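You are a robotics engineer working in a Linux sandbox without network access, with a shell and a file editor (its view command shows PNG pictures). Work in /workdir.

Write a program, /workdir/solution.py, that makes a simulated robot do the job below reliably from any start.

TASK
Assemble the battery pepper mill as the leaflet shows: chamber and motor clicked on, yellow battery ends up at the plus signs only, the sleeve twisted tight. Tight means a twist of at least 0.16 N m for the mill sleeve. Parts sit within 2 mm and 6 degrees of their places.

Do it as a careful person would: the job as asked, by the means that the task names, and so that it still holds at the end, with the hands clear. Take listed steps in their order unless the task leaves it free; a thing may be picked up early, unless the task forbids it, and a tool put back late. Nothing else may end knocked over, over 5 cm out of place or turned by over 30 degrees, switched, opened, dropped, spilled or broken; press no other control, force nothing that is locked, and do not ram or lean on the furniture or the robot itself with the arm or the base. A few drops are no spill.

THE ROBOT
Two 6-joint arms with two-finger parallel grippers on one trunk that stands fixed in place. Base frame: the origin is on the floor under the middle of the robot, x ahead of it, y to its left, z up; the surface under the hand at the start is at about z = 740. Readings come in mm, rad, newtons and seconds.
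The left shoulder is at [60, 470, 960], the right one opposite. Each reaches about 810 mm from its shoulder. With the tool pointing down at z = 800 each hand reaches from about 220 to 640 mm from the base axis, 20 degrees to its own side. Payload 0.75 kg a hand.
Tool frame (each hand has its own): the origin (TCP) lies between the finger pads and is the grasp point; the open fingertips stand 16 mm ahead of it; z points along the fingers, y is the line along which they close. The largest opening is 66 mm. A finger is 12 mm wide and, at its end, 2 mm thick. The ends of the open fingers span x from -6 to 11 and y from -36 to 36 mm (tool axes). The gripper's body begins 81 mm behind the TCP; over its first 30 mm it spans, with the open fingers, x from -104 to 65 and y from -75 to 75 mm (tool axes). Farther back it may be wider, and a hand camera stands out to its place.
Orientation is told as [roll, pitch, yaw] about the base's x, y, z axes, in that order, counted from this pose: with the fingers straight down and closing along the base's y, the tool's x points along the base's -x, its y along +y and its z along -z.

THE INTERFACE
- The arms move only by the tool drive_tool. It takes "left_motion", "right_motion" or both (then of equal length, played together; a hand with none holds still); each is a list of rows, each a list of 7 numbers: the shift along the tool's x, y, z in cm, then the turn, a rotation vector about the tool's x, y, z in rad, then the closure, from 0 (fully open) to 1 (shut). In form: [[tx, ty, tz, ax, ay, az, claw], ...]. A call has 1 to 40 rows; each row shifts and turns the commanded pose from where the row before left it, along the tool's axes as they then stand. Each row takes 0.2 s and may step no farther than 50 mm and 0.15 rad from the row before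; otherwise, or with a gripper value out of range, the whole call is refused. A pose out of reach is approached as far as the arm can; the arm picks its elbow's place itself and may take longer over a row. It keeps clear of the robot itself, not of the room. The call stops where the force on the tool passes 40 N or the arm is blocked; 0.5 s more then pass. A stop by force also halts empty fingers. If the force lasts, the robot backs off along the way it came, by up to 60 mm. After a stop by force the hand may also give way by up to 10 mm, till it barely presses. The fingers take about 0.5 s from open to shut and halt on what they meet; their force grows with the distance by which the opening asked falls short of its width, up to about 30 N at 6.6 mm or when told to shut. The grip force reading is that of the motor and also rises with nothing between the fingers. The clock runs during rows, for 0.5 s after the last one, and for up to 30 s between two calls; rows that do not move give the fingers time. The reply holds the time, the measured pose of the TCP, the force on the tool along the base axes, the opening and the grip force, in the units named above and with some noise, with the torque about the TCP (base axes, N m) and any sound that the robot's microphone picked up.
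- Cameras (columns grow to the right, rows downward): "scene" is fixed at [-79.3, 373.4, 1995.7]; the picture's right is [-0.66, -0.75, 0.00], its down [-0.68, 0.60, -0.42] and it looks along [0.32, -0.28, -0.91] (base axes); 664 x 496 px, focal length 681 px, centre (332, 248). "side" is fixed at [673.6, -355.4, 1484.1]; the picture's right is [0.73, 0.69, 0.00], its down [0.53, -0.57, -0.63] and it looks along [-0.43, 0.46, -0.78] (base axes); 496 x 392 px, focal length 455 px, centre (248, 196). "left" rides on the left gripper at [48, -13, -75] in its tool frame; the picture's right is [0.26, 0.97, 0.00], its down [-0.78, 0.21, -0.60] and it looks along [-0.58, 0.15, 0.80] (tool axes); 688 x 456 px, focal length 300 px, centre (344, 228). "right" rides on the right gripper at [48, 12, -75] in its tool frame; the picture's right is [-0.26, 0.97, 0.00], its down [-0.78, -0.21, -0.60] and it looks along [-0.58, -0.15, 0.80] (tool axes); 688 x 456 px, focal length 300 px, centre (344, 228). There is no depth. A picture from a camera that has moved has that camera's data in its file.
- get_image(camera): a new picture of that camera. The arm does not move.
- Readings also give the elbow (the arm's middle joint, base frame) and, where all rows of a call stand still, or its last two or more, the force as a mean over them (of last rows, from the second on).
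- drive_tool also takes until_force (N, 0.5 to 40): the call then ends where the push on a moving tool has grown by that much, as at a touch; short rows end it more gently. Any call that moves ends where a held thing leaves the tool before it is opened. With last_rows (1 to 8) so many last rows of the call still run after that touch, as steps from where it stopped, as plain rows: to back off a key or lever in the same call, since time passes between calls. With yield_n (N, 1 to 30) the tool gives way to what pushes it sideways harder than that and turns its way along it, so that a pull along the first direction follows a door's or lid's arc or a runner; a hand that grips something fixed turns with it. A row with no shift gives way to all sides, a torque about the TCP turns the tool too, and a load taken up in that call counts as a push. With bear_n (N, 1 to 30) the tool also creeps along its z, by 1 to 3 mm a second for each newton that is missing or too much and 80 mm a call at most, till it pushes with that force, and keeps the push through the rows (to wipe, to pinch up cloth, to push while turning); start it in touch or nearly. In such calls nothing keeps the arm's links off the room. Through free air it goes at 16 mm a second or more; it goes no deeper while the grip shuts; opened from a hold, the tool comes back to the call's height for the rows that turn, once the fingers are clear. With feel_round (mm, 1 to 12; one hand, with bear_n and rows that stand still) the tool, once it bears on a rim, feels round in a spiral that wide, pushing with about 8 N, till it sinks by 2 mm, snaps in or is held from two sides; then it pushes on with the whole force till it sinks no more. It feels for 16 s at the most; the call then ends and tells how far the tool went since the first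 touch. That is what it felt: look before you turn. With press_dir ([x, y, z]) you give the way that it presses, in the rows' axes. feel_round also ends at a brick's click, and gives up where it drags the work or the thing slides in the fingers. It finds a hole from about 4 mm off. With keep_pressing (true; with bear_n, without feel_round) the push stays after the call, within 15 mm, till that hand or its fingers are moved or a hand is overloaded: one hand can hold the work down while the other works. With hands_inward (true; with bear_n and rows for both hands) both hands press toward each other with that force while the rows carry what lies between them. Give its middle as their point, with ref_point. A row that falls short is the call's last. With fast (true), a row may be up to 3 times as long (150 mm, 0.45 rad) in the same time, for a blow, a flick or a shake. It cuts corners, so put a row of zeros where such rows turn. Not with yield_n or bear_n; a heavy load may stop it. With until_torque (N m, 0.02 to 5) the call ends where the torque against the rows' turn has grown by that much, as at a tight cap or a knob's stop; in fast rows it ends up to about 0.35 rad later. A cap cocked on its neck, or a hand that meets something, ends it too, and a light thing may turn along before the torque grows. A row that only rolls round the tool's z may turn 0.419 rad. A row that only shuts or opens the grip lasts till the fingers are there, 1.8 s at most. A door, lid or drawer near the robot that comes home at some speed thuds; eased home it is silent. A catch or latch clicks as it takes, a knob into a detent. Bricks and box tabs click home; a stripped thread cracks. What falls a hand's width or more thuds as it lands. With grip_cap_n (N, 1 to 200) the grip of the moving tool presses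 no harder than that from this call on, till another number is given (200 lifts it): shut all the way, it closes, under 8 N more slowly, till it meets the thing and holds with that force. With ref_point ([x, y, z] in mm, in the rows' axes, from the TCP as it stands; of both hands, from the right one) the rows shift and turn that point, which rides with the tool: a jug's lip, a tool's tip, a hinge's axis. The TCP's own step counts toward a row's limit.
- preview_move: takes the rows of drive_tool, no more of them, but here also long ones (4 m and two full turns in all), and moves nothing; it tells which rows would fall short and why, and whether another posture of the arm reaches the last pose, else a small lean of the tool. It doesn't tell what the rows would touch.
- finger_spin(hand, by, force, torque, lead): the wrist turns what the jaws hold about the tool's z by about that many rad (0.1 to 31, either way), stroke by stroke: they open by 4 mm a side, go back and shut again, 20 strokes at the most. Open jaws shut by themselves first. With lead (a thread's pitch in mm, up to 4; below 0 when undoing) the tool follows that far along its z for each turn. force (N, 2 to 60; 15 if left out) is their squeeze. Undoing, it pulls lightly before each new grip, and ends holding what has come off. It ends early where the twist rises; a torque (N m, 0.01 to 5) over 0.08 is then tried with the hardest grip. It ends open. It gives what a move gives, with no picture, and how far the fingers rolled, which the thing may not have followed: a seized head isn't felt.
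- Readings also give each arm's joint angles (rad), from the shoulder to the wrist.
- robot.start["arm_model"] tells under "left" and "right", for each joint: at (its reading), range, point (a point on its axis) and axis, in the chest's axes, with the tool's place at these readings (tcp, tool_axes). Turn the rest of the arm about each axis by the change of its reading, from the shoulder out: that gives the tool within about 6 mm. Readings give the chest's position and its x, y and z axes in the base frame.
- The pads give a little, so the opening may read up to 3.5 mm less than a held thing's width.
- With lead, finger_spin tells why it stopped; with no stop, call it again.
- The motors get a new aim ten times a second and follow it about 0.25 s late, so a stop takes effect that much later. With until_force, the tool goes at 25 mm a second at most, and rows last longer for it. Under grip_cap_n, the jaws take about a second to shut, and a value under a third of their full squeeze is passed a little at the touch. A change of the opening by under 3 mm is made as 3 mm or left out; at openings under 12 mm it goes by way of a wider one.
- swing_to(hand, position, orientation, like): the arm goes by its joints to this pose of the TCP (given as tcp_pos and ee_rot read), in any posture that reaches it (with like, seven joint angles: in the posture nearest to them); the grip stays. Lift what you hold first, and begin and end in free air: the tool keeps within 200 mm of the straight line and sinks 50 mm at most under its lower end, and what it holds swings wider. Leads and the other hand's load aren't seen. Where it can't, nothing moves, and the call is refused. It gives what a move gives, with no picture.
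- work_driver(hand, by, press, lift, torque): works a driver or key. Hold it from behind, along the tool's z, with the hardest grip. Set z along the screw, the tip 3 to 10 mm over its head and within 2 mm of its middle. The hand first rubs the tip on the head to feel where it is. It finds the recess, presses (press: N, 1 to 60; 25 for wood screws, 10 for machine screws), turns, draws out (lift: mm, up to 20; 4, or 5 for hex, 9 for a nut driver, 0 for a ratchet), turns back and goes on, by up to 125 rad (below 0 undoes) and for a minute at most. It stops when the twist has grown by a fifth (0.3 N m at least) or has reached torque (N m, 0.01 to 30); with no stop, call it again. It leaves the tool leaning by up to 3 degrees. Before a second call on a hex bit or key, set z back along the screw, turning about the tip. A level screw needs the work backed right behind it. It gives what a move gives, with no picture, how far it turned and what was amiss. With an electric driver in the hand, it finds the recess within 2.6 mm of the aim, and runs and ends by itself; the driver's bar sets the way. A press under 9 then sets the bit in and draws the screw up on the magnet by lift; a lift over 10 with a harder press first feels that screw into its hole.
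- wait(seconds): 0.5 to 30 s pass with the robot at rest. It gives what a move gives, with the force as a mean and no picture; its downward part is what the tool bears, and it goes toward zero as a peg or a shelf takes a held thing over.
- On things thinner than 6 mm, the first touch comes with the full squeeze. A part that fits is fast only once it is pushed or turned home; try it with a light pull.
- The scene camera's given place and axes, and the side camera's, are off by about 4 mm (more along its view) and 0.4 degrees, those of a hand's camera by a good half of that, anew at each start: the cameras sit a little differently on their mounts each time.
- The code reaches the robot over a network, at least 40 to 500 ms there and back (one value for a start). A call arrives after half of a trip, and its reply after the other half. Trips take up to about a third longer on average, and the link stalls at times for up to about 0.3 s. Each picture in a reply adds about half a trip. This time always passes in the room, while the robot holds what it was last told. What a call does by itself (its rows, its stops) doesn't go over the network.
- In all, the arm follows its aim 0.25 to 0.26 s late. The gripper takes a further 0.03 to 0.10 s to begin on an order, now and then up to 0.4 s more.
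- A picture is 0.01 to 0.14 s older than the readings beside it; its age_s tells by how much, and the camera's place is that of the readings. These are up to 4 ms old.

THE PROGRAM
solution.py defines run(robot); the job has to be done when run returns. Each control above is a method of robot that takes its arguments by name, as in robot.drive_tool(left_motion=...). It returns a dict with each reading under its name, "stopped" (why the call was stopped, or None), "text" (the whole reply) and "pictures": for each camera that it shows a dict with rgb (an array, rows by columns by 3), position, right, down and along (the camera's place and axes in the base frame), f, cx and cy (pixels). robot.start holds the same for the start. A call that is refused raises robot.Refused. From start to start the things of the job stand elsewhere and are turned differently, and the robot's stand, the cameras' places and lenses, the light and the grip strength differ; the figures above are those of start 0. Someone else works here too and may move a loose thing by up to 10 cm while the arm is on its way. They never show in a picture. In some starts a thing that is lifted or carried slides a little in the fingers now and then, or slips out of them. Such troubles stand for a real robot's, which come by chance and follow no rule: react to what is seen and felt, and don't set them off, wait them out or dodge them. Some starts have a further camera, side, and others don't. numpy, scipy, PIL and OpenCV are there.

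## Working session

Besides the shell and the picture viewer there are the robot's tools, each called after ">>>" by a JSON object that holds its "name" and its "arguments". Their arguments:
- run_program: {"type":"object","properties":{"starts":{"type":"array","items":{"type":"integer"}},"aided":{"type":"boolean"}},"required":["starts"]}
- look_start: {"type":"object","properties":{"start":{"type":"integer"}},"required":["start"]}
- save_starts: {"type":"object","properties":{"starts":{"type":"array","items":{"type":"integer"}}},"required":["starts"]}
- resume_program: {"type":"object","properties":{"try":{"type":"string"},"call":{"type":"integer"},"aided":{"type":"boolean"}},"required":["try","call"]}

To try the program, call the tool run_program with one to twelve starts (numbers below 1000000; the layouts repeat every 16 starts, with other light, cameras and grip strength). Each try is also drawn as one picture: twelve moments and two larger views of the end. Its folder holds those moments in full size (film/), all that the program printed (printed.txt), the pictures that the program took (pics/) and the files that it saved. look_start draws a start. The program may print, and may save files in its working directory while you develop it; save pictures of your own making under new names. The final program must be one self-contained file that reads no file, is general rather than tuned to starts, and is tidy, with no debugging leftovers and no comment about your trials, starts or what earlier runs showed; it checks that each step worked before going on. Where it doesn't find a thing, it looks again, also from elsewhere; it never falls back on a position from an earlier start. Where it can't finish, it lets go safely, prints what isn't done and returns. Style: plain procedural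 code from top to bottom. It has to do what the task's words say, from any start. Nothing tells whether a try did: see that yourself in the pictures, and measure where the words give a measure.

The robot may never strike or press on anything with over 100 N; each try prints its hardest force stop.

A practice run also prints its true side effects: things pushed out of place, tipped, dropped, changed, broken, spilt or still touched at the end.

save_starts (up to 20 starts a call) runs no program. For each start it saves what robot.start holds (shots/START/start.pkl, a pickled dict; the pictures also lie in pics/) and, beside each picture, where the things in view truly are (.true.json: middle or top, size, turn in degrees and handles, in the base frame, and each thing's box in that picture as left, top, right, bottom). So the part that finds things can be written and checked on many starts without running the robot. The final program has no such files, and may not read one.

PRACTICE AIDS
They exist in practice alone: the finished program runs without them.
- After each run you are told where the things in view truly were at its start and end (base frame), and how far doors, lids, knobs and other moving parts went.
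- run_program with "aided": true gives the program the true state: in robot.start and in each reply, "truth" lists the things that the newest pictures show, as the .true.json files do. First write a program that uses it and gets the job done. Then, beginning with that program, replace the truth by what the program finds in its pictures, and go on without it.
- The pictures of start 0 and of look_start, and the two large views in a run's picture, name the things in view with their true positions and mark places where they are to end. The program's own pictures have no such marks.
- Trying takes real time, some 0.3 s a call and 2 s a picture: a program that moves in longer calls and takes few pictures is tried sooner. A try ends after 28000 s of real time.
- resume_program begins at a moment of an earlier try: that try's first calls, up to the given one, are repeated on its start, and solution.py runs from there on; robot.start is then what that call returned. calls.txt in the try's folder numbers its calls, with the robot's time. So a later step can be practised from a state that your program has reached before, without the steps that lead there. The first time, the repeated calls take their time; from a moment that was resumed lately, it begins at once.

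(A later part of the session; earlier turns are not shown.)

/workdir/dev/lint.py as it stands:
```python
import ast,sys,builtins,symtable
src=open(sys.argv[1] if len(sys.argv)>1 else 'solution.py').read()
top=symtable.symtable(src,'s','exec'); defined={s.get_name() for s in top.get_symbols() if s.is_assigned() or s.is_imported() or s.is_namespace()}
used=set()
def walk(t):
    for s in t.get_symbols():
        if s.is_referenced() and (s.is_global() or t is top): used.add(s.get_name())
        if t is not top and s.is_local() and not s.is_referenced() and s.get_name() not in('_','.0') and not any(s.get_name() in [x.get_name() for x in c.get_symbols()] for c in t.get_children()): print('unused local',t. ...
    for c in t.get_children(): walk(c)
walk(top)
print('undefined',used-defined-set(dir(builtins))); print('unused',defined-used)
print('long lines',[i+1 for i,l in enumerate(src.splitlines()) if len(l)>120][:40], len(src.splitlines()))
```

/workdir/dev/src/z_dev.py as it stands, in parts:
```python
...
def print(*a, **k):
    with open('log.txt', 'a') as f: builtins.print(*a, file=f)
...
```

View /workdir/runs/050_start284/film.png

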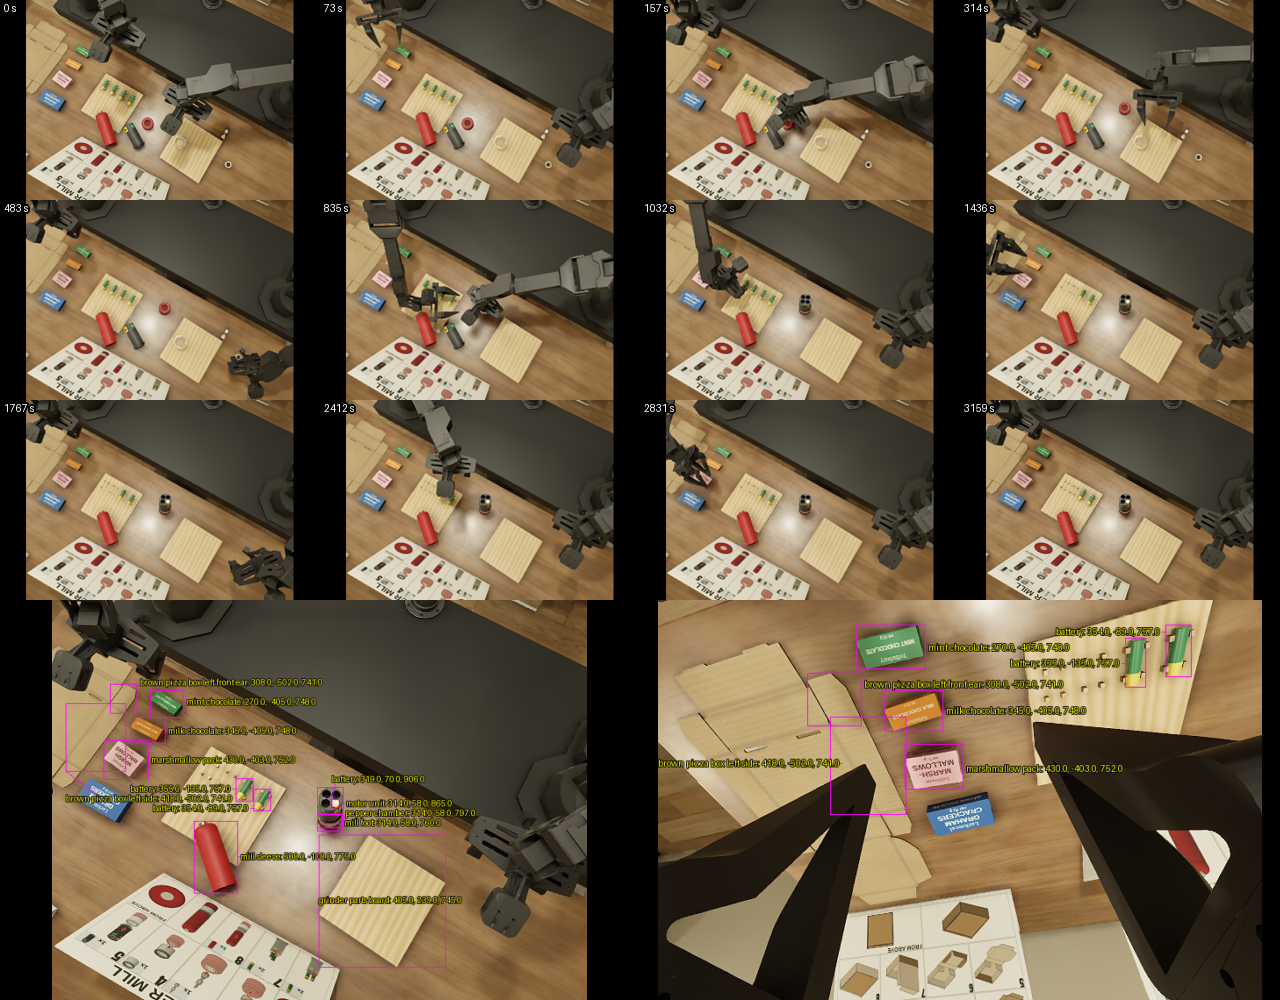

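```bash
cd /workdir; awk '$2>1195 && $2<1240' runs/050_start284/calls.txt | tr '\n' ';'; echo; python3 - <<'EOF'
import glob,json,os,numpy as np
run='runs/050_start284'
pics=[f for f in sorted(glob.glob(run+'/pics/*.json'),key=lambda f:int(os.path.basename(f).split('_')[0])) if '/000_' not in f]
calls=[l.split() for l in open(run+'/calls.txt') if 'get_image' in l]
for f,c in zip(pics,calls):
    if 1150<float(c[1])<1240:
        d=json.load(open(f)); print(c[:2],os.path.basename(f),np.round(d['position']),np.round(d['along'],2))
EOF
cat dev/src/c_move.py | sed -n 37,140p
```

```text
773 1196.2 s wait;774 1196.4 s get_image;775 1197.8 s drive_tool;776 1198.7 s drive_tool;777 1199.6 s drive_tool;778 1200.5 s drive_tool;779 1201.4 s drive_tool;780 1202.3 s drive_tool;781 1203.2 s drive_tool;782 1204.1 s drive_tool;783 1205.0 s drive_tool;784 1205.9 s drive_tool;785 1206.8 s drive_tool;786 1209.3 s drive_tool;787 1210.8 s drive_tool;788 1211.9 s wait;789 1213.4 s drive_tool;790 1214.6 s wait;791 1214.8 s get_image;792 1218.5 s drive_tool;793 1219.7 s wait;794 1220.6 s drive_tool;795 1221.7 s drive_tool;796 1222.9 s wait;797 1228.5 s drive_tool;798 1229.3 s drive_tool;799 1231.5 s drive_tool;800 1232.7 s wait;801 1232.8 s get_image;802 1234.2 s drive_tool;803 1235.4 s wait;804 1235.6 s get_image;805 1237.4 s drive_tool;806 1238.6 s wait;807 1238.8 s get_image;
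['764', '1171.8'] 820_right.json [ 384. -256.  861.] [-0.25  0.8  -0.55]
['768', '1179.9'] 824_right.json [322. -95. 864.] [ 0.26 -0.77 -0.58]
['774', '1196.4'] 830_right.json [ 403. -188.  880.] [-0.55  0.19 -0.81]
['791', '1214.8'] 847_right.json [ 400. -191.  886.] [-0.55  0.18 -0.82]
['801', '1232.8'] 858_left.json [ 258.   85. 1084.] [ 0.42 -0.26 -0.87]
['804', '1235.6'] 861_left.json [ 206.   90. 1078.] [ 0.52 -0.05 -0.85]
['807', '1238.8'] 864_left.json [ 392.  110. 1055.] [ 0.45  0.3  -0.84]
def posture(hand):
    """The true joint angles."""
    return ARM[hand].read + joint_error(hand, ARM[hand].read)


def tool_pose(hand):
    return forward(hand, posture(hand))


def rows_through(hand, commands):
    """Rows of drive_tool that take the command through these postures, straight in joint space."""
    arm = ARM[hand]
    rows, last = [], arm.command
    for command in commands:
        for count in itertools.count(max(1, int(np.abs(command - last).max() / 0.2 + 0.999))):
            pos, rot = forward(hand, np.linspace(last, command, count + 1), ideal=True)
            shifts = np.einsum('nji,nj->ni', rot[:-1], np.diff(pos, axis=0))
            turns = turn_vector(rot[:-1].transpose(0, 2, 1) @ rot[1:])
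            if norm(shifts).max() < 48 and norm(turns).max() < 0.145:
                break
        rows += np.c_[shifts / 10, turns, np.full(count, arm.claw)].tolist()
        last = command
    return rows


def drive(hand, commands, rest=0, **options):
    """Plays a list of commanded postures, and then some rows at rest."""
    arm = ARM[hand]
    rows = rows_through(hand, commands) + [[0.0] * 6 + [arm.claw]] * rest
    for first in range(0, len(rows), 40):
        reply = take_readings(WORLD.robot.drive_tool(**{hand + '_motion': rows[first:first + 40]}, **options))
        if reply['stopped'] or any(key.startswith(hand + ' hand') for key in reply):
            arm.command, arm.ways, arm.adrift = arm.read.copy(), np.zeros(6), not reply['stopped']
            raise Trouble(f'the {hand} hand was stopped: {reply["stopped"] or "a row fell short"}')
    arm.command = ([arm.command] + commands)[-1]


def anchor(hand):
    """Makes the commanded pose known again, after a row fell short, by commanding the pose that is read."""
    arm = ARM[hand]
    command = arm.read.copy()
    take_readings(WORLD.robot.swing_to(
        hand=hand, position=WORLD.reply[hand + '_tcp_pos'], orientation=WORLD.reply[hand + '_ee_rot'],
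        like=WORLD.reply[hand + '_joint angles']))
    arm.command, arm.adrift = command, False


def pause():
    take_readings(WORLD.robot.wait(seconds=0.5))


def joint_play(hand, q):
    pos, rot = forward(hand, q)
    return PLAY + PLAY_PER_MM * np.abs(jacobian(hand, q, pos - 130 * rot[:, 2])[2])


def follow(hand, path, fine=False):
    """Moves along true postures, taking up the play of each joint that has to move.

    A fine move builds on the present command, so that it also makes up for a steady error.
    """
    arm, play, first = ARM[hand], joint_play(hand, path[-1]), posture(hand)
    lag = arm.command - arm.read
    slack = np.where(SAG > 0, np.clip(lag + arm.sag, -play, play), arm.ways * play)
    last, commands, error = first, [], lag - slack if fine else -SAG
    for q in path:
        moving = np.abs(q - last) * LEVER > 0.1
        slack = np.where(moving, np.sign(q - last) * play, slack)
        last = np.where(moving, q, last)
        commands.append(last - joint_error(hand, last) + slack + error)
    drive(hand, commands)
    arm.ways = np.sign(slack)
    sag = np.clip(arm.ways * play - arm.command + arm.read, 0, 2.3 * SAG)
    arm.sag = np.where((posture(hand) - first) * arm.ways * LEVER > 1, 0.4 * arm.sag + 0.6 * sag, arm.sag)


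def nudge(hand, point, shift, rot):
    """A short step of a point of the tool. A stiff joint is not turned back a little if the others can step in."""
    q, (pos, axes), weight = posture(hand), tool_pose(hand), np.array([1, 1, 1, 70, 70, 70])
    jac = jacobian(hand, q, pos + axes @ point) * weight[:, None]
    wanted = np.r_[shift, 0.5 * turn_vector(rot @ axes.T)] * weight
    change = np.linalg.solve(jac, wanted)
    idle = (change * ARM[hand].ways < 0) & (np.abs(change) < joint_play(hand, q)) & (PLAY_PER_MM > 0)
    instead = np.linalg.lstsq(jac * ~idle, wanted, rcond=None)[0]
    will_do = norm(jac[:3] @ instead - shift) < max(0.5, 0.45 * norm(shift))
    follow(hand, [q + (instead if will_do else change)], fine=True)


def pose_error(hand, pos, rot, point=np.zeros(3)):
    """How far a point of the tool (tool frame) is from where this pose puts it, and the angle."""
    p, r = tool_pose(hand)
    return pos + rot @ point - p - r @ point, norm(turn_vector(rot @ r.T))


def set_opening(hand, width, **options):
    ARM[hand].claw = float(np.clip(1 - width / FULL_OPENING, 0, 1))
    drive(hand, [], rest=1, **options)
```

```bash
cd /workdir && cmp solution.py dev/final_v2.py && echo same && wc -l solution.py && python3 dev/lint.py | tail -3 && ls dev/src
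```

```text
same
2620 solution.py
undefined set()
unused {'back', 'ledge', 'run', 'top'}
long lines [] 2620
a_head.py
b_kin.py
c_move.py
d_cam.py
d_shape.py
e_cal.py
f_fit.py
g_find.py
h_plan.py
i_look.py
j_grip.py
k_pick.py
l_place.py
m_twist.py
n_search.py
o_main.py
z_dev.py
```

```bash
cd /workdir && ls runs/050_start284 | head; sed -n 780,800p runs/050_start284/calls.txt | cut -c1-260; echo; cat runs/050_start284/printed.txt | cut -c1-200 | tail -20; wc -l dev/src/*
```

```text
calls.txt
film
film.png
pics
printed.txt
solution.py
780 1202.3 s drive_tool
781 1203.2 s drive_tool
782 1204.1 s drive_tool
783 1205.0 s drive_tool
784 1205.9 s drive_tool
785 1206.8 s drive_tool
786 1209.3 s drive_tool
787 1210.8 s drive_tool
788 1211.9 s wait
789 1213.4 s drive_tool
790 1214.6 s wait
791 1214.8 s get_image
792 1218.5 s drive_tool
793 1219.7 s wait
794 1220.6 s drive_tool
795 1221.7 s drive_tool
796 1222.9 s wait
797 1228.5 s drive_tool
798 1229.3 s drive_tool
799 1231.5 s drive_tool
800 1232.7 s wait

252 s: the burr ring is not seen where it lay a moment ago
271 s: the burr ring is not where it was taken to be
1218 s: the right hand was stopped: stopped in row 4 (right hand): the held thing left the tool; the commanded pose is now the measured one
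1336 s: not to be seen: battery
1536 s: not to be seen: battery
1732 s: not to be seen: battery
1923 s: not to be seen: battery
2115 s: not to be seen: battery
2313 s: not to be seen: battery
2522 s: not to be seen: battery
2728 s: not to be seen: battery
2924 s: not to be seen: battery
3128 s: not to be seen: battery
Not done: put on the battery, put on the battery, put on the battery, put on the sleeve, twist the sleeve tight
   101 dev/src/a_head.py
    90 dev/src/b_kin.py
   135 dev/src/c_move.py
   109 dev/src/d_cam.py
   153 dev/src/d_shape.py
   150 dev/src/e_cal.py
   209 dev/src/f_fit.py
   288 dev/src/g_find.py
   180 dev/src/h_plan.py
    82 dev/src/i_look.py
   262 dev/src/j_grip.py
   303 dev/src/k_pick.py
   242 dev/src/l_place.py
   121 dev/src/m_twist.py
   135 dev/src/n_search.py
    99 dev/src/o_main.py
    62 dev/src/z_dev.py
  2721 total
```

```bash
cd /workdir && cat dev/src/h_plan.py
```

```text
# ---------------------------------------------------------------- keeping clear of things

TRUNK = [hull([(x, y, z) for y in span for x, z in ((-200, 500), (-200, top), (back, top), (192, ledge), (192, 500))])
         for span, back, top, ledge in (((-340, 340), 90, 960, 848), ((330, 620), 135, 1020, 900),
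                                        ((-620, -330), 135, 1020, 900))]
LINK = convex([(-30, -40, 40, -40, 40), (330, -40, 40, -40, 40)], 400)
TRAVEL_GAP = 20.0
# There may be walls: an arm goes farther to the side than this only where the table has been seen to go on.
SIDE_ROOM = 760.0


def arm_solids(hand, q):
    """A hand and its forearm as convex solids, each with the frame that it is given in."""
    _, joints, pos, rot = chain(hand, q)
    solids = [(solid, pos, rot) for solid in BODY]
    for side in (1, -1):
        solids += [(solid, pos + side * ARM[hand].width / 2 * rot[:, 1], rot * [1, side, 1]) for solid in FINGER]
    for start, end in (joints[1:3], joints[2:4]):
        solids.append((LINK, start, upright_to(unit(end - start))))
    return solids


def clearance(hand, q, width=None, load=None, ignore=(), other=None, aloft=False):
    """The smallest gap between an arm and anything else, for each of some postures.

    The load is the part in the hand, if it is to count; other is the posture of the other arm.
    Aloft, the gap to the table counts for less, so that ways lead high over whatever lies there.
    """
    q, width = np.atleast_2d(q), ARM[hand].width if width is None else width
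    finger = np.concatenate([solid.skin for solid in FINGER + FINGER_END]) + [0, width / 2, 0]
    local = [finger, finger * [1, -1, 1]] + [solid.skin for solid in BODY]
    local = np.concatenate(local + ([load.pos + load.shape.skin @ load.rot.T] if load else []))
    _, joints, pos, rot = chain(hand, q)
    forearm = joints[:, 2, None] + np.linspace(0, 1, 8)[:, None] * (joints[:, 3] - joints[:, 2])[:, None]
    points = np.concatenate([pos[:, None] + local @ rot.transpose(0, 2, 1), forearm], axis=1).astype(np.float32)
    padding = np.r_[ramp(local[:, 2], -20, -70) * 6, np.full(8, 42.0)]
    gap = (points[..., 2] - WORLD.floor[cells(points)] - padding) * (0.3 if aloft else 1) + padding
    gap = np.minimum(gap, WORLD.side_room[hand] - SIDE[hand] * points[..., 1])
    partner = OTHER[hand]
    things = [(solid, np.zeros(3), np.eye(3)) for solid in WORLD.stands + WORLD.clutter + WORLD.posts + TRUNK]
    things += arm_solids(partner, posture(partner) if other is None else other)
    things += [(part.shape, *world_pose(part)) for part in WORLD.parts + WORLD.decoys * WORLD.in_doubt
               if part.hand != hand and part not in ignore]
    coordinates = points.transpose(0, 2, 1).copy()
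    low, high = coordinates.min(axis=2) - 70, coordinates.max(axis=2) + 70
    for thing, origin, axes in things:
        round_part = hasattr(thing, 'field')
        corners = origin + (thing.skin if round_part else thing.corners) @ axes.T
        near = np.all((low < corners.max(axis=0)) & (high > corners.min(axis=0)), axis=1)
        if near.any():
            distance = shape_distance if round_part else solid_distance
            gap[near] = np.minimum(gap[near], distance(thing, (points[near] - origin) @ axes))
    return (gap - padding).min(axis=1)


def sweep(a, b):
    """About how far the gripper's parts go between two postures."""
    return norm((b - a) * [500, 500, 450, 250, 300, 110])


def plan_path(hand, goal):
    """Postures to pass through on the way to the goal: two random trees, grown until they meet, or None."""
    ends, load = np.array([posture(hand), goal]), ARM[hand].held
    end_gaps = clearance(hand, ends, load=load, aloft=True)

    def free_share(a, b):
        line = np.linspace(a, b, int(sweep(a, b) / 14) + 2)
        needed = (end_gaps - 1.5 + 0.06 * sweep(line[:, None], ends)).min(axis=1).clip(max=TRAVEL_GAP)
        for first in range(0, len(line), 24):
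            blocked = clearance(hand, line[first:first + 24], load=load, aloft=True) < needed[first:first + 24]
            if blocked.any():
                return max(first + blocked.argmax() - 2, 0) / (len(line) - 1)
        return 1.0

    def grow(tree, target):
        branch = min(tree, key=lambda b: sweep(b[-1], target))
        share = free_share(branch[-1], target)
        if share > 0:
            tree.append(branch + [branch[-1] + share * (target - branch[-1])])
        return share

    rng, trees = WORLD.rng, [[[ends[0]]], [[ends[1]]]]
    if end_gaps[1] < 1:
        return None
    if free_share(*ends) == 1:
        return [goal]
    for attempt in range(300):
        side = attempt % 2
        target = ends[side] + rng.random() * (ends[1 - side] - ends[side]) * (attempt % 4 > 1)
        target = target + (0.3 + attempt / 100) * rng.normal([0, -0.7, 0, 0, 0, 0], [0.5, 0.4, 0.5, 0.5, 0.5, 0.5])
        if grow(trees[side], target.clip(JOINT_LOW, JOINT_HIGH)) and grow(trees[1 - side], trees[side][-1][-1]) == 1:
            path, short = trees[0][-1] + trees[1][-1][-2::-1], [ends[0]]
            while len(path) > 1:
                skip = next((i for i in range(len(path) - 1, 1, -1) if free_share(path[0], path[i]) == 1), 1)
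                path = path[skip:]
                short.append(path[0])
            return short[1:]
    return None


def take_path(hand, path):
    for via in path:
        follow(hand, [via])
    print('DEV arrived', hand, len(path), (tool_pose(hand)[0] - forward(hand, path[-1])[0]).round(1), np.degrees(norm(turn_vector(tool_pose(hand)[1] @ forward(hand, path[-1])[1].T))).round(1), (1000 * (posture(hand) - path[-1])).round(), path[-1]) if LOUD > 2 else 0  # DEV


def travel(hand, goal):
    """Takes an arm to a posture through free air."""
    path = plan_path(hand, goal)
    if not path:
        raise Trouble(f'there is no free way for the {hand} hand')
    take_path(hand, path)


def parked(hand):
    return mirrored_posture(hand, PARKING)


def park(hand):
    if sweep(posture(hand), parked(hand)) > 40:
        travel(hand, parked(hand))


def line_to(hand, pos, rot, spacing=12.0):
    """Postures along the straight line from the tool's present pose to this one."""
    q, (start, axes), path = posture(hand), tool_pose(hand), []
    swing = turn_vector(rot @ axes.T)
    for share in np.linspace(0, 1, int(max(norm(pos - start), 150 * norm(swing)) / spacing) + 2)[1:]:
        q = posture_near(hand, start + share * (pos - start), turn(share * swing) @ axes, q)
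        path.append(q)
    return path


def shift_hand(hand, shift):
    """A straight move that keeps the tool's orientation."""
    pos, rot = tool_pose(hand)
    follow(hand, line_to(hand, pos + shift, rot), fine=True)


def withdraw(hand):
    """Takes a hand that is close to something away from it: upward with a load, else where there is most room."""
    load = ARM[hand].held
    for _ in range(6):
        if clearance(hand, posture(hand), load=load)[0] > (TRAVEL_GAP if load else 12):
            break
        pos, rot = tool_pose(hand)
        ways = [UP] if load else [-rot[:, 2], UP]
        shift_hand(hand, 25 * max(ways, key=lambda way: clearance(hand, line_to(hand, pos + 25 * way, rot)).mean()))


def glide(hand, pos, rot, point, way):
    """Advances a point of the tool along a line to its place in this pose, in short, corrected steps.

    Tells how far short of it the tool has stayed. Where something blocks it, it takes the push off again.
    """
    arm = ARM[hand]
    lag, friction, unloaded, waited = 0.0, 6.0, arm.command, 0
    for _ in range(90):
        miss = pose_error(hand, pos, rot, point)[0]
        left = miss @ way
        aside, step = miss - left * way, min(left, np.clip(left / 4, 1.5, 8.0))
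        TRACE.append('%.1f(%.1f,%.1f|%.0f)' % (left, norm(aside), lag, -arm.force @ way))  # DEV
        if left < 0.4:
            break
        if norm(aside) > 2.5 and waited < 4:
            nudge(hand, point, 0.6 * aside, rot)
            waited += 1
            continue
        nudge(hand, point, step * way + 0.5 * aside, rot)
        gained, push = left - pose_error(hand, pos, rot, point)[0] @ way, -arm.force @ way
        lag = lag + step - gained if gained < 0.4 * step else 0.0
        if lag == 0:
            friction, unloaded = max(push, 0.7 * friction + 0.3 * push), arm.command
        elif lag > 14 or (lag > 2 and push > friction + 3):
            drive(hand, [unloaded])
            break
    print('DEV glide', *TRACE) if LOUD > 1 else 0; TRACE.clear()  # DEV
    return left
```

```bash
cd /workdir && cat dev/src/k_pick.py
```

```text
# ---------------------------------------------------------------- measuring parts

SURE = 0.28
# How far a part may be off, as shifts and turns: in the tool's axes when held, else in those of the base.
IN_HAND = np.array([2.5, 0.5, 2.5, 0.025, 0.1, 0.025])
ON_TABLE = np.array([2.0, 2.0, 1.0, 0.01, 0.01, 0.001])
NEARBY = np.vstack([np.zeros(3), ring_points(14.0, 0.0, AZIMUTHS[::6])])


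def others_than(*parts):
    return [part for part in WORLD.parts if part not in parts]


def loose_parts(shape):
    return [part for part in others_than(*WORLD.mill) if part.shape is shape]


def group_score(group):
    """How well the last fit laid some parts' edges on those in the pictures. Batteries shade one another."""
    support = sum(part.support for part in group)
    shade = max(0.9 + 0.1 * sum(part.shape is BATTERY and part.support > 0 for part in group), 1)
    return shade * sum(part.score * part.support for part in group) / support if support >= 25 else 0.0


def states(parts):
    return [(part, dict(vars(part))) for part in parts]


def recall(saved, rot=np.eye(3), shift=0.0):
    for part, state in saved:
        vars(part).update(state, pos=rot @ state['pos'] + shift, rot=rot @ state['rot'])


def refit(groups, views, **options):
    """Fits groups of parts to pictures and tells whether they show each group; if not, nothing is moved."""
    before = states(part for group, _ in groups for part in group)
    if views:
        fit_groups(groups, views, WORLD.parts, **options)
        if all(group_score(group) > SURE for group, _ in groups):
            return True
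    recall(before)
    return False


def best_fit(group, views, moves, spread):
    """Like refit, for a group that may have moved: it is tried after each move (a turn and a shift)."""
    before, best = states(group), (0.0, None)
    for i, (rot, shift) in enumerate(moves if views else ()):
        recall(before, rot, shift)
        for share, starts in ((1.0, 100), (0.8, 30)):
            fit_groups([(group, share * spread)], views, WORLD.parts, starts=starts)
        score, support = group_score(group), sum(part.support for part in group)
        merit = score * support ** 0.5 * (score > SURE) * (0.85 if i else 1)
        best = max(best, (merit, states(group)), key=lambda tried: tried[0])
        TRACE.append('%.2f' % group_score(group))  # DEV
    recall(best[1] or before)
    print('DEV locate', group[-1].shape.name, len(group), len(views), *TRACE[:12], 'best %.2f' % group_score(group), (middle(group[0]) - middle(Record(**before[0][1]))).round(1), np.degrees(angle_between(group[0].rot[:, 2], before[0][1]['rot'][:, 2])).round(1)); TRACE.clear()  # DEV
    return best[1] is not None


def locate(group, views, shifts=NEARBY):
    return best_fit(group, views, [(np.eye(3), shift) for shift in shifts], ON_TABLE * [2.5, 2.5, 1, 1, 1, 1])


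def colour_at(part, radius, heights, colour, views):
    """How like a colour (0 to 1) some rings round a part look, where the pictures show them."""
    rings, seen = ring_points(radius, np.array(heights)[:, None], AZIMUTHS).reshape(-1, 3), [np.zeros(5)]
    for view in views:
        pos, rot = world_pose(part, view)
        points = pos + rings @ rot.T
        seen.append(sample(layers(view)[colour], project(view, points)[0][None])[0, visible(view, points, WORLD.parts)])
    return np.concatenate(seen).mean() / 255


def polarity(battery, views):
    """Above 0 if a battery's yellow end is where its model has it, below 0 if it is the other end."""
    def yellowness(heights):
        return colour_at(battery, 7.5, heights, 'yellow', views) - colour_at(battery, 7.5, heights, 'green', views)
    return yellowness((39, 45)) - yellowness((5, 11))


def start_over(reason):
    """Breaks off a step, so that the table is looked over anew."""
    WORLD.in_doubt = True
    raise Trouble(reason)


def lose(part):
    WORLD.parts.remove(part)
    WORLD.decoys.append(part)
    start_over(f'the {part.shape.name} is not where it was taken to be')


def check_neighbours(hand, place):
    """Looks whether the loose parts that someone could have moved to a place still lie where they were."""
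    views = []
    for part in others_than(*WORLD.mill):
        if not part.hand and part.shape is not BATTERY and norm(middle(part) - middle(place)) < 190:
            points = skin_points(part)
            shown = [view for view in views if visible(view, points, others_than(part)).mean() > 0.9]
            shown = shown or [view for view in [look_at(hand, points, [], [part], 160.0)] if view]
            if shown and not locate([part], shown, NEARBY[:1]):
                start_over(f'the {part.shape.name} seems to have been moved')
            views += [view for view in shown if view not in views]


def examine(hand, part):
    """Fits a loose part to close pictures, also trying it upright, leaning and upside down. Gives the pictures."""
    shape, views, others = part.shape, inspect(hand, part, 2), others_than(part)
    if not views:
        raise Trouble(f'the {hand} hand finds no place from which to see the {shape.name}')
    locate([part], views)
    twins = []
    for start in (part, flipped(part)):
        for twin in slanted(start) + [new_part(shape, start.pos, start.rot)]:
            fit_part(twin, views, 2.5, 0.1, others, starts=50)
            twins.append(twin)
        if abs(start.rot[2, 2]) > 0.9:
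            axis = np.sign(start.rot[2, 2]) * UP
            centre = np.r_[middle(part)[:2], WORLD.floor[cells(middle(part))] + shape.height / 2]
            twins.append(new_part(shape, centre - axis * shape.height / 2, aligned(twins[-1].rot, UP, axis)))
            fit_groups([([twins[-1]], ON_TABLE * [1.3, 1.3, 1, 0.6, 0.6, 1])], views, others, starts=50)
    best = max(twins, key=lambda twin: twin.score * twin.support ** 0.5 * (1 + 0.1 * (twin.rot[2, 2] > 0.999)))
    print('DEV examine', shape.name, [(round(float(t.score), 2), int(t.support), round(float(np.degrees(np.arccos(t.rot[2, 2]))))) for t in twins], (middle(best) - middle(part)).round(1), middle(best).round(1))  # DEV
    if best.score < SURE:
        lose(part)
    part.pos, part.rot = best.pos, best.rot
    print('DEV polarity', polarity(part, views)) if shape is BATTERY else 0  # DEV
    if (shape is RING and part.rot[2, 2] < -0.5) or (shape is BATTERY and polarity(part, views) < 0):
        part.pos, part.rot = flipped(part).pos, flipped(part).rot
    note_cradle(part)
    return views


def between_pads(part):
    """Whether the axis of a held part passes behind the fingertips."""
    points = part.pos + steps(0, part.shape.height, 1)[:, None] * part.rot[:, 2]
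    return np.any((np.abs(points[:, 0] - PAD_MIDDLE) < 8) & (points[:, 2] < FINGERTIP))


def check_hold(hand):
    """Looks how the part lies in the hand: it may slide, or swing about the line between the pads."""
    part, view = ARM[hand].held, steady_look(hand)
    pinch, centre, axis = part.reach * UP, middle(part), part.rot[:, 2]
    swings = about(1, np.radians([0, 15, -15, 30, -30, 45, -45, 60, -60, 75, -75, 90, -90]))
    moves = [(rot, pinch + outward * UP - rot @ (pinch + slide * axis))
             for slide, outward in ((0, 0), (-10, 0), (10, 0), (0, 8)) for rot in swings]
    seen = holds(hand, part.shape) and best_fit([part], [view], moves, IN_HAND * [1.5, 1, 1.5, 1, 1, 1])
    part.slipping = not (seen and between_pads(part))
    if part.slipping:
        raise Trouble(f'the {part.shape.name} is not held as it should be')
    if norm(middle(part) - centre) > 7 or angle_between(part.rot[:, 2], axis) > 0.15:
        raise Trouble(f'the {part.shape.name} has slid in the fingers')
    return view


# ---------------------------------------------------------------- picking up and setting down

def holds(hand, shape):
    return -6 < ARM[hand].width - WIDTH[shape] < 2.5


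def centre_on(hand, pos, rot):
    """Brings the middle between the fingers onto that of this pose, so that both touch at once."""
    for _ in range(4):
        aside = pose_error(hand, pos, rot)[0] @ rot * [1, 1, 0]
        TRACE.append('c%.1f,%.1f' % tuple(aside[:2]))  # DEV
        if np.all(np.abs(aside) < [0.9, 0.45, 1]):
            break
        nudge(hand, np.zeros(3), 0.7 * rot @ aside, rot)
    print('DEV centre', *TRACE) if LOUD > 1 else 0; TRACE.clear()  # DEV


def grasp(hand, part, grip, like):
    """Advances the open fingers round a part and shuts them, gently at first."""
    rot = aligned(like, grip.rot[:, 2], part.rot[:, 2])
    pos = part.pos - rot @ grip.pos
    WORLD.in_doubt = bool(glide(hand, pos, rot, np.zeros(3), rot[:, 2]) > 3)
    if not WORLD.in_doubt:
        centre_on(hand, pos, rot)
        set_opening(hand, 0.0, grip_cap_n=6)
        set_opening(hand, 0.0, grip_cap_n=200)
        pause()
        print('DEV closed', part.shape.name, ARM[hand].width, WORLD.reply[hand + '_gripper_force'])  # DEV
        if holds(hand, part.shape):
            return
    open_and_leave(hand, opening_for(part.shape), -stand_off(grip) * rot[:, 2])
    raise Trouble(f'the fingers did not get hold of the {part.shape.name}')


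def open_and_leave(hand, width, shift):
    set_opening(hand, width)
    pause()
    shift_hand(hand, shift)


def pick(hand, part, grip, views):
    """Takes a part up from where it lies. If it does not stay put in the fingers, it is lowered back."""
    value, q = table_options(hand, grip, part, [part])
    set_opening(hand, opening_for(part.shape))
    best = choose(hand, value, q[1], f'take the {part.shape.name}')
    views, examined = views + [steady_look(hand)], middle(part)
    if not locate([part], views[-1:]) or norm(middle(part) - examined) > 5:
        raise Trouble(f'the {part.shape.name} is not seen where it lay a moment ago')
    fit_part(part, views, 1.5, 0.03, WORLD.parts)
    grasp(hand, part, grip, forward(hand, q[0, best])[1])
    (origin, frame), lying = tool_pose(hand), states([part])
    pos, rot = (part.pos - origin) @ frame, frame.T @ part.rot
    along = (grip.reach * UP - pos) @ rot[:, 2]
    pinch, level = (pos + along * rot[:, 2]) * [1, 0, 1], unit(rot[:, 2] * [1, 0, 1])
    part.pos, part.rot, part.reach = pinch - along * level, aligned(rot, UP, level), grip.reach
    part.hand, ARM[hand].held = hand, part
    shift_hand(hand, 45 * UP)
    withdraw(hand)
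    if not attempt(lambda: check_hold(hand)):
        if holds(hand, part.shape):
            glide(hand, origin, frame, np.zeros(3), -UP)
            let_go(hand, opening_for(part.shape), -stand_off(grip) * frame[:, 2])
            recall(lying)
        raise Trouble(f'the {part.shape.name} has to be taken anew')


def let_go(hand, width, shift):
    part = ARM[hand].held
    (part.pos, part.rot), part.hand, ARM[hand].held = world_pose(part), None, None
    open_and_leave(hand, width, shift)


def put_down(hand, place):
    """Sets the held part down on the table."""
    part = ARM[hand].held
    if not WORLD.troubles:
        check_neighbours(OTHER[hand], place)
    park(OTHER[hand])
    value, q = table_options(hand, part, place, [part])
    best = choose(hand, value, q[2], f'set the {part.shape.name} down')
    check_hold(hand)
    rot = aligned(forward(hand, q[0, best])[1], part.rot[:, 2], place.rot[:, 2])
    if glide(hand, place.pos - rot @ part.pos - 2 * UP, rot, middle(part), -UP) > 7:
        WORLD.clutter.append(hull(skin_points(place)))
        start_over(f'something is in the way where the {part.shape.name} is to be set down')
    let_go(hand, opening_for(part.shape), -stand_off(part) * rot[:, 2])


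def lower_blindly(hand):
    """Lowers a part that is held in an unknown way onto a free spot until it touches, and lets go."""
    part, rot = ARM[hand].held, tool_axes(AZIMUTHS, np.pi / 2, 0.0)
    park(OTHER[hand])
    for place in table_places(part, [hand], 150):
        pos = np.r_[middle(place)[:2], WORLD.floor[cells(middle(place))] + FINGERTIP + 3]
        value, q = ease(hand, pos, rot, [part.shape.height * UP])
        if value.any():
            value[value > 0] *= ramp(clearance(hand, q[0, value > 0], FULL_OPENING), -1, 9)
            glide(hand, pos, rot[choose(hand, value, q[1], f'lay the {part.shape.name} down')], np.zeros(3), -UP)
            let_go(hand, FULL_OPENING, 60 * UP)
            lose(part)
    raise Trouble(f'there is no room to lay the {part.shape.name} down')


def detours(part, options, goal, least):
    """Moves on the table that open a way from a part to a goal: (value, hand, grip, place, the part to move)."""
    yield stopover_toward(part, options, goal) + (part,)
    for other in others_than(part, *WORLD.mill):
        if not part.hand and norm(middle(other) - middle(part)) < 200:
            freed = best_way(takes(part, [part, other]), options, goal, [part, other])[0]
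            if freed > least:
                yield stopover(other, lambda place: freed * (norm(middle(place) - middle(part)) > 150)) + (other,)


def get_hold(part, options, goal):
    """Takes a part with a grip that brings it to a goal, and gives the hand.

    Where there is no good grip, it moves the part or one that is in the way instead, and gives None.
    """
    def plan():
        return best_way(takes(part, [part]), options, goal, [part])

    views = []
    if not part.hand:
        hand = plan()[1] or ('left' if part.pos[1] > 0 else 'right')
        park(OTHER[hand])
        views = examine(hand, part)
    value, hand, grip = plan()
    print('DEV plan', part.shape.name, round(value, 2), hand, grip and (round(np.degrees(np.arccos(-grip.rot[2, 2]))), grip.reach), WORLD.reply['t'])  # DEV
    place, moved = None, part
    if value < 0.2:
        detour = max(detours(part, options, goal, 2 * value), key=lambda way: way[0])
        print('DEV detour', detour[0], detour[1], detour[3] and middle(detour[3]), detour[4].shape.name)  # DEV
        if detour[0] > (2 + 2 * WORLD.detours) * value:
            value, hand, grip, place, moved = detour
            WORLD.detours += 1
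    if not hand:
        if WORLD.troubles % 3 == 2 and not part.hand:
            lose(part)
        raise Trouble(f'there is no way to take the {part.shape.name} to its place')
    park(OTHER[hand])
    if not moved.hand:
        pick(hand, moved, grip, views if moved is part else examine(hand, moved))
    if place:
        put_down(hand, place)
    return None if place else hand
```

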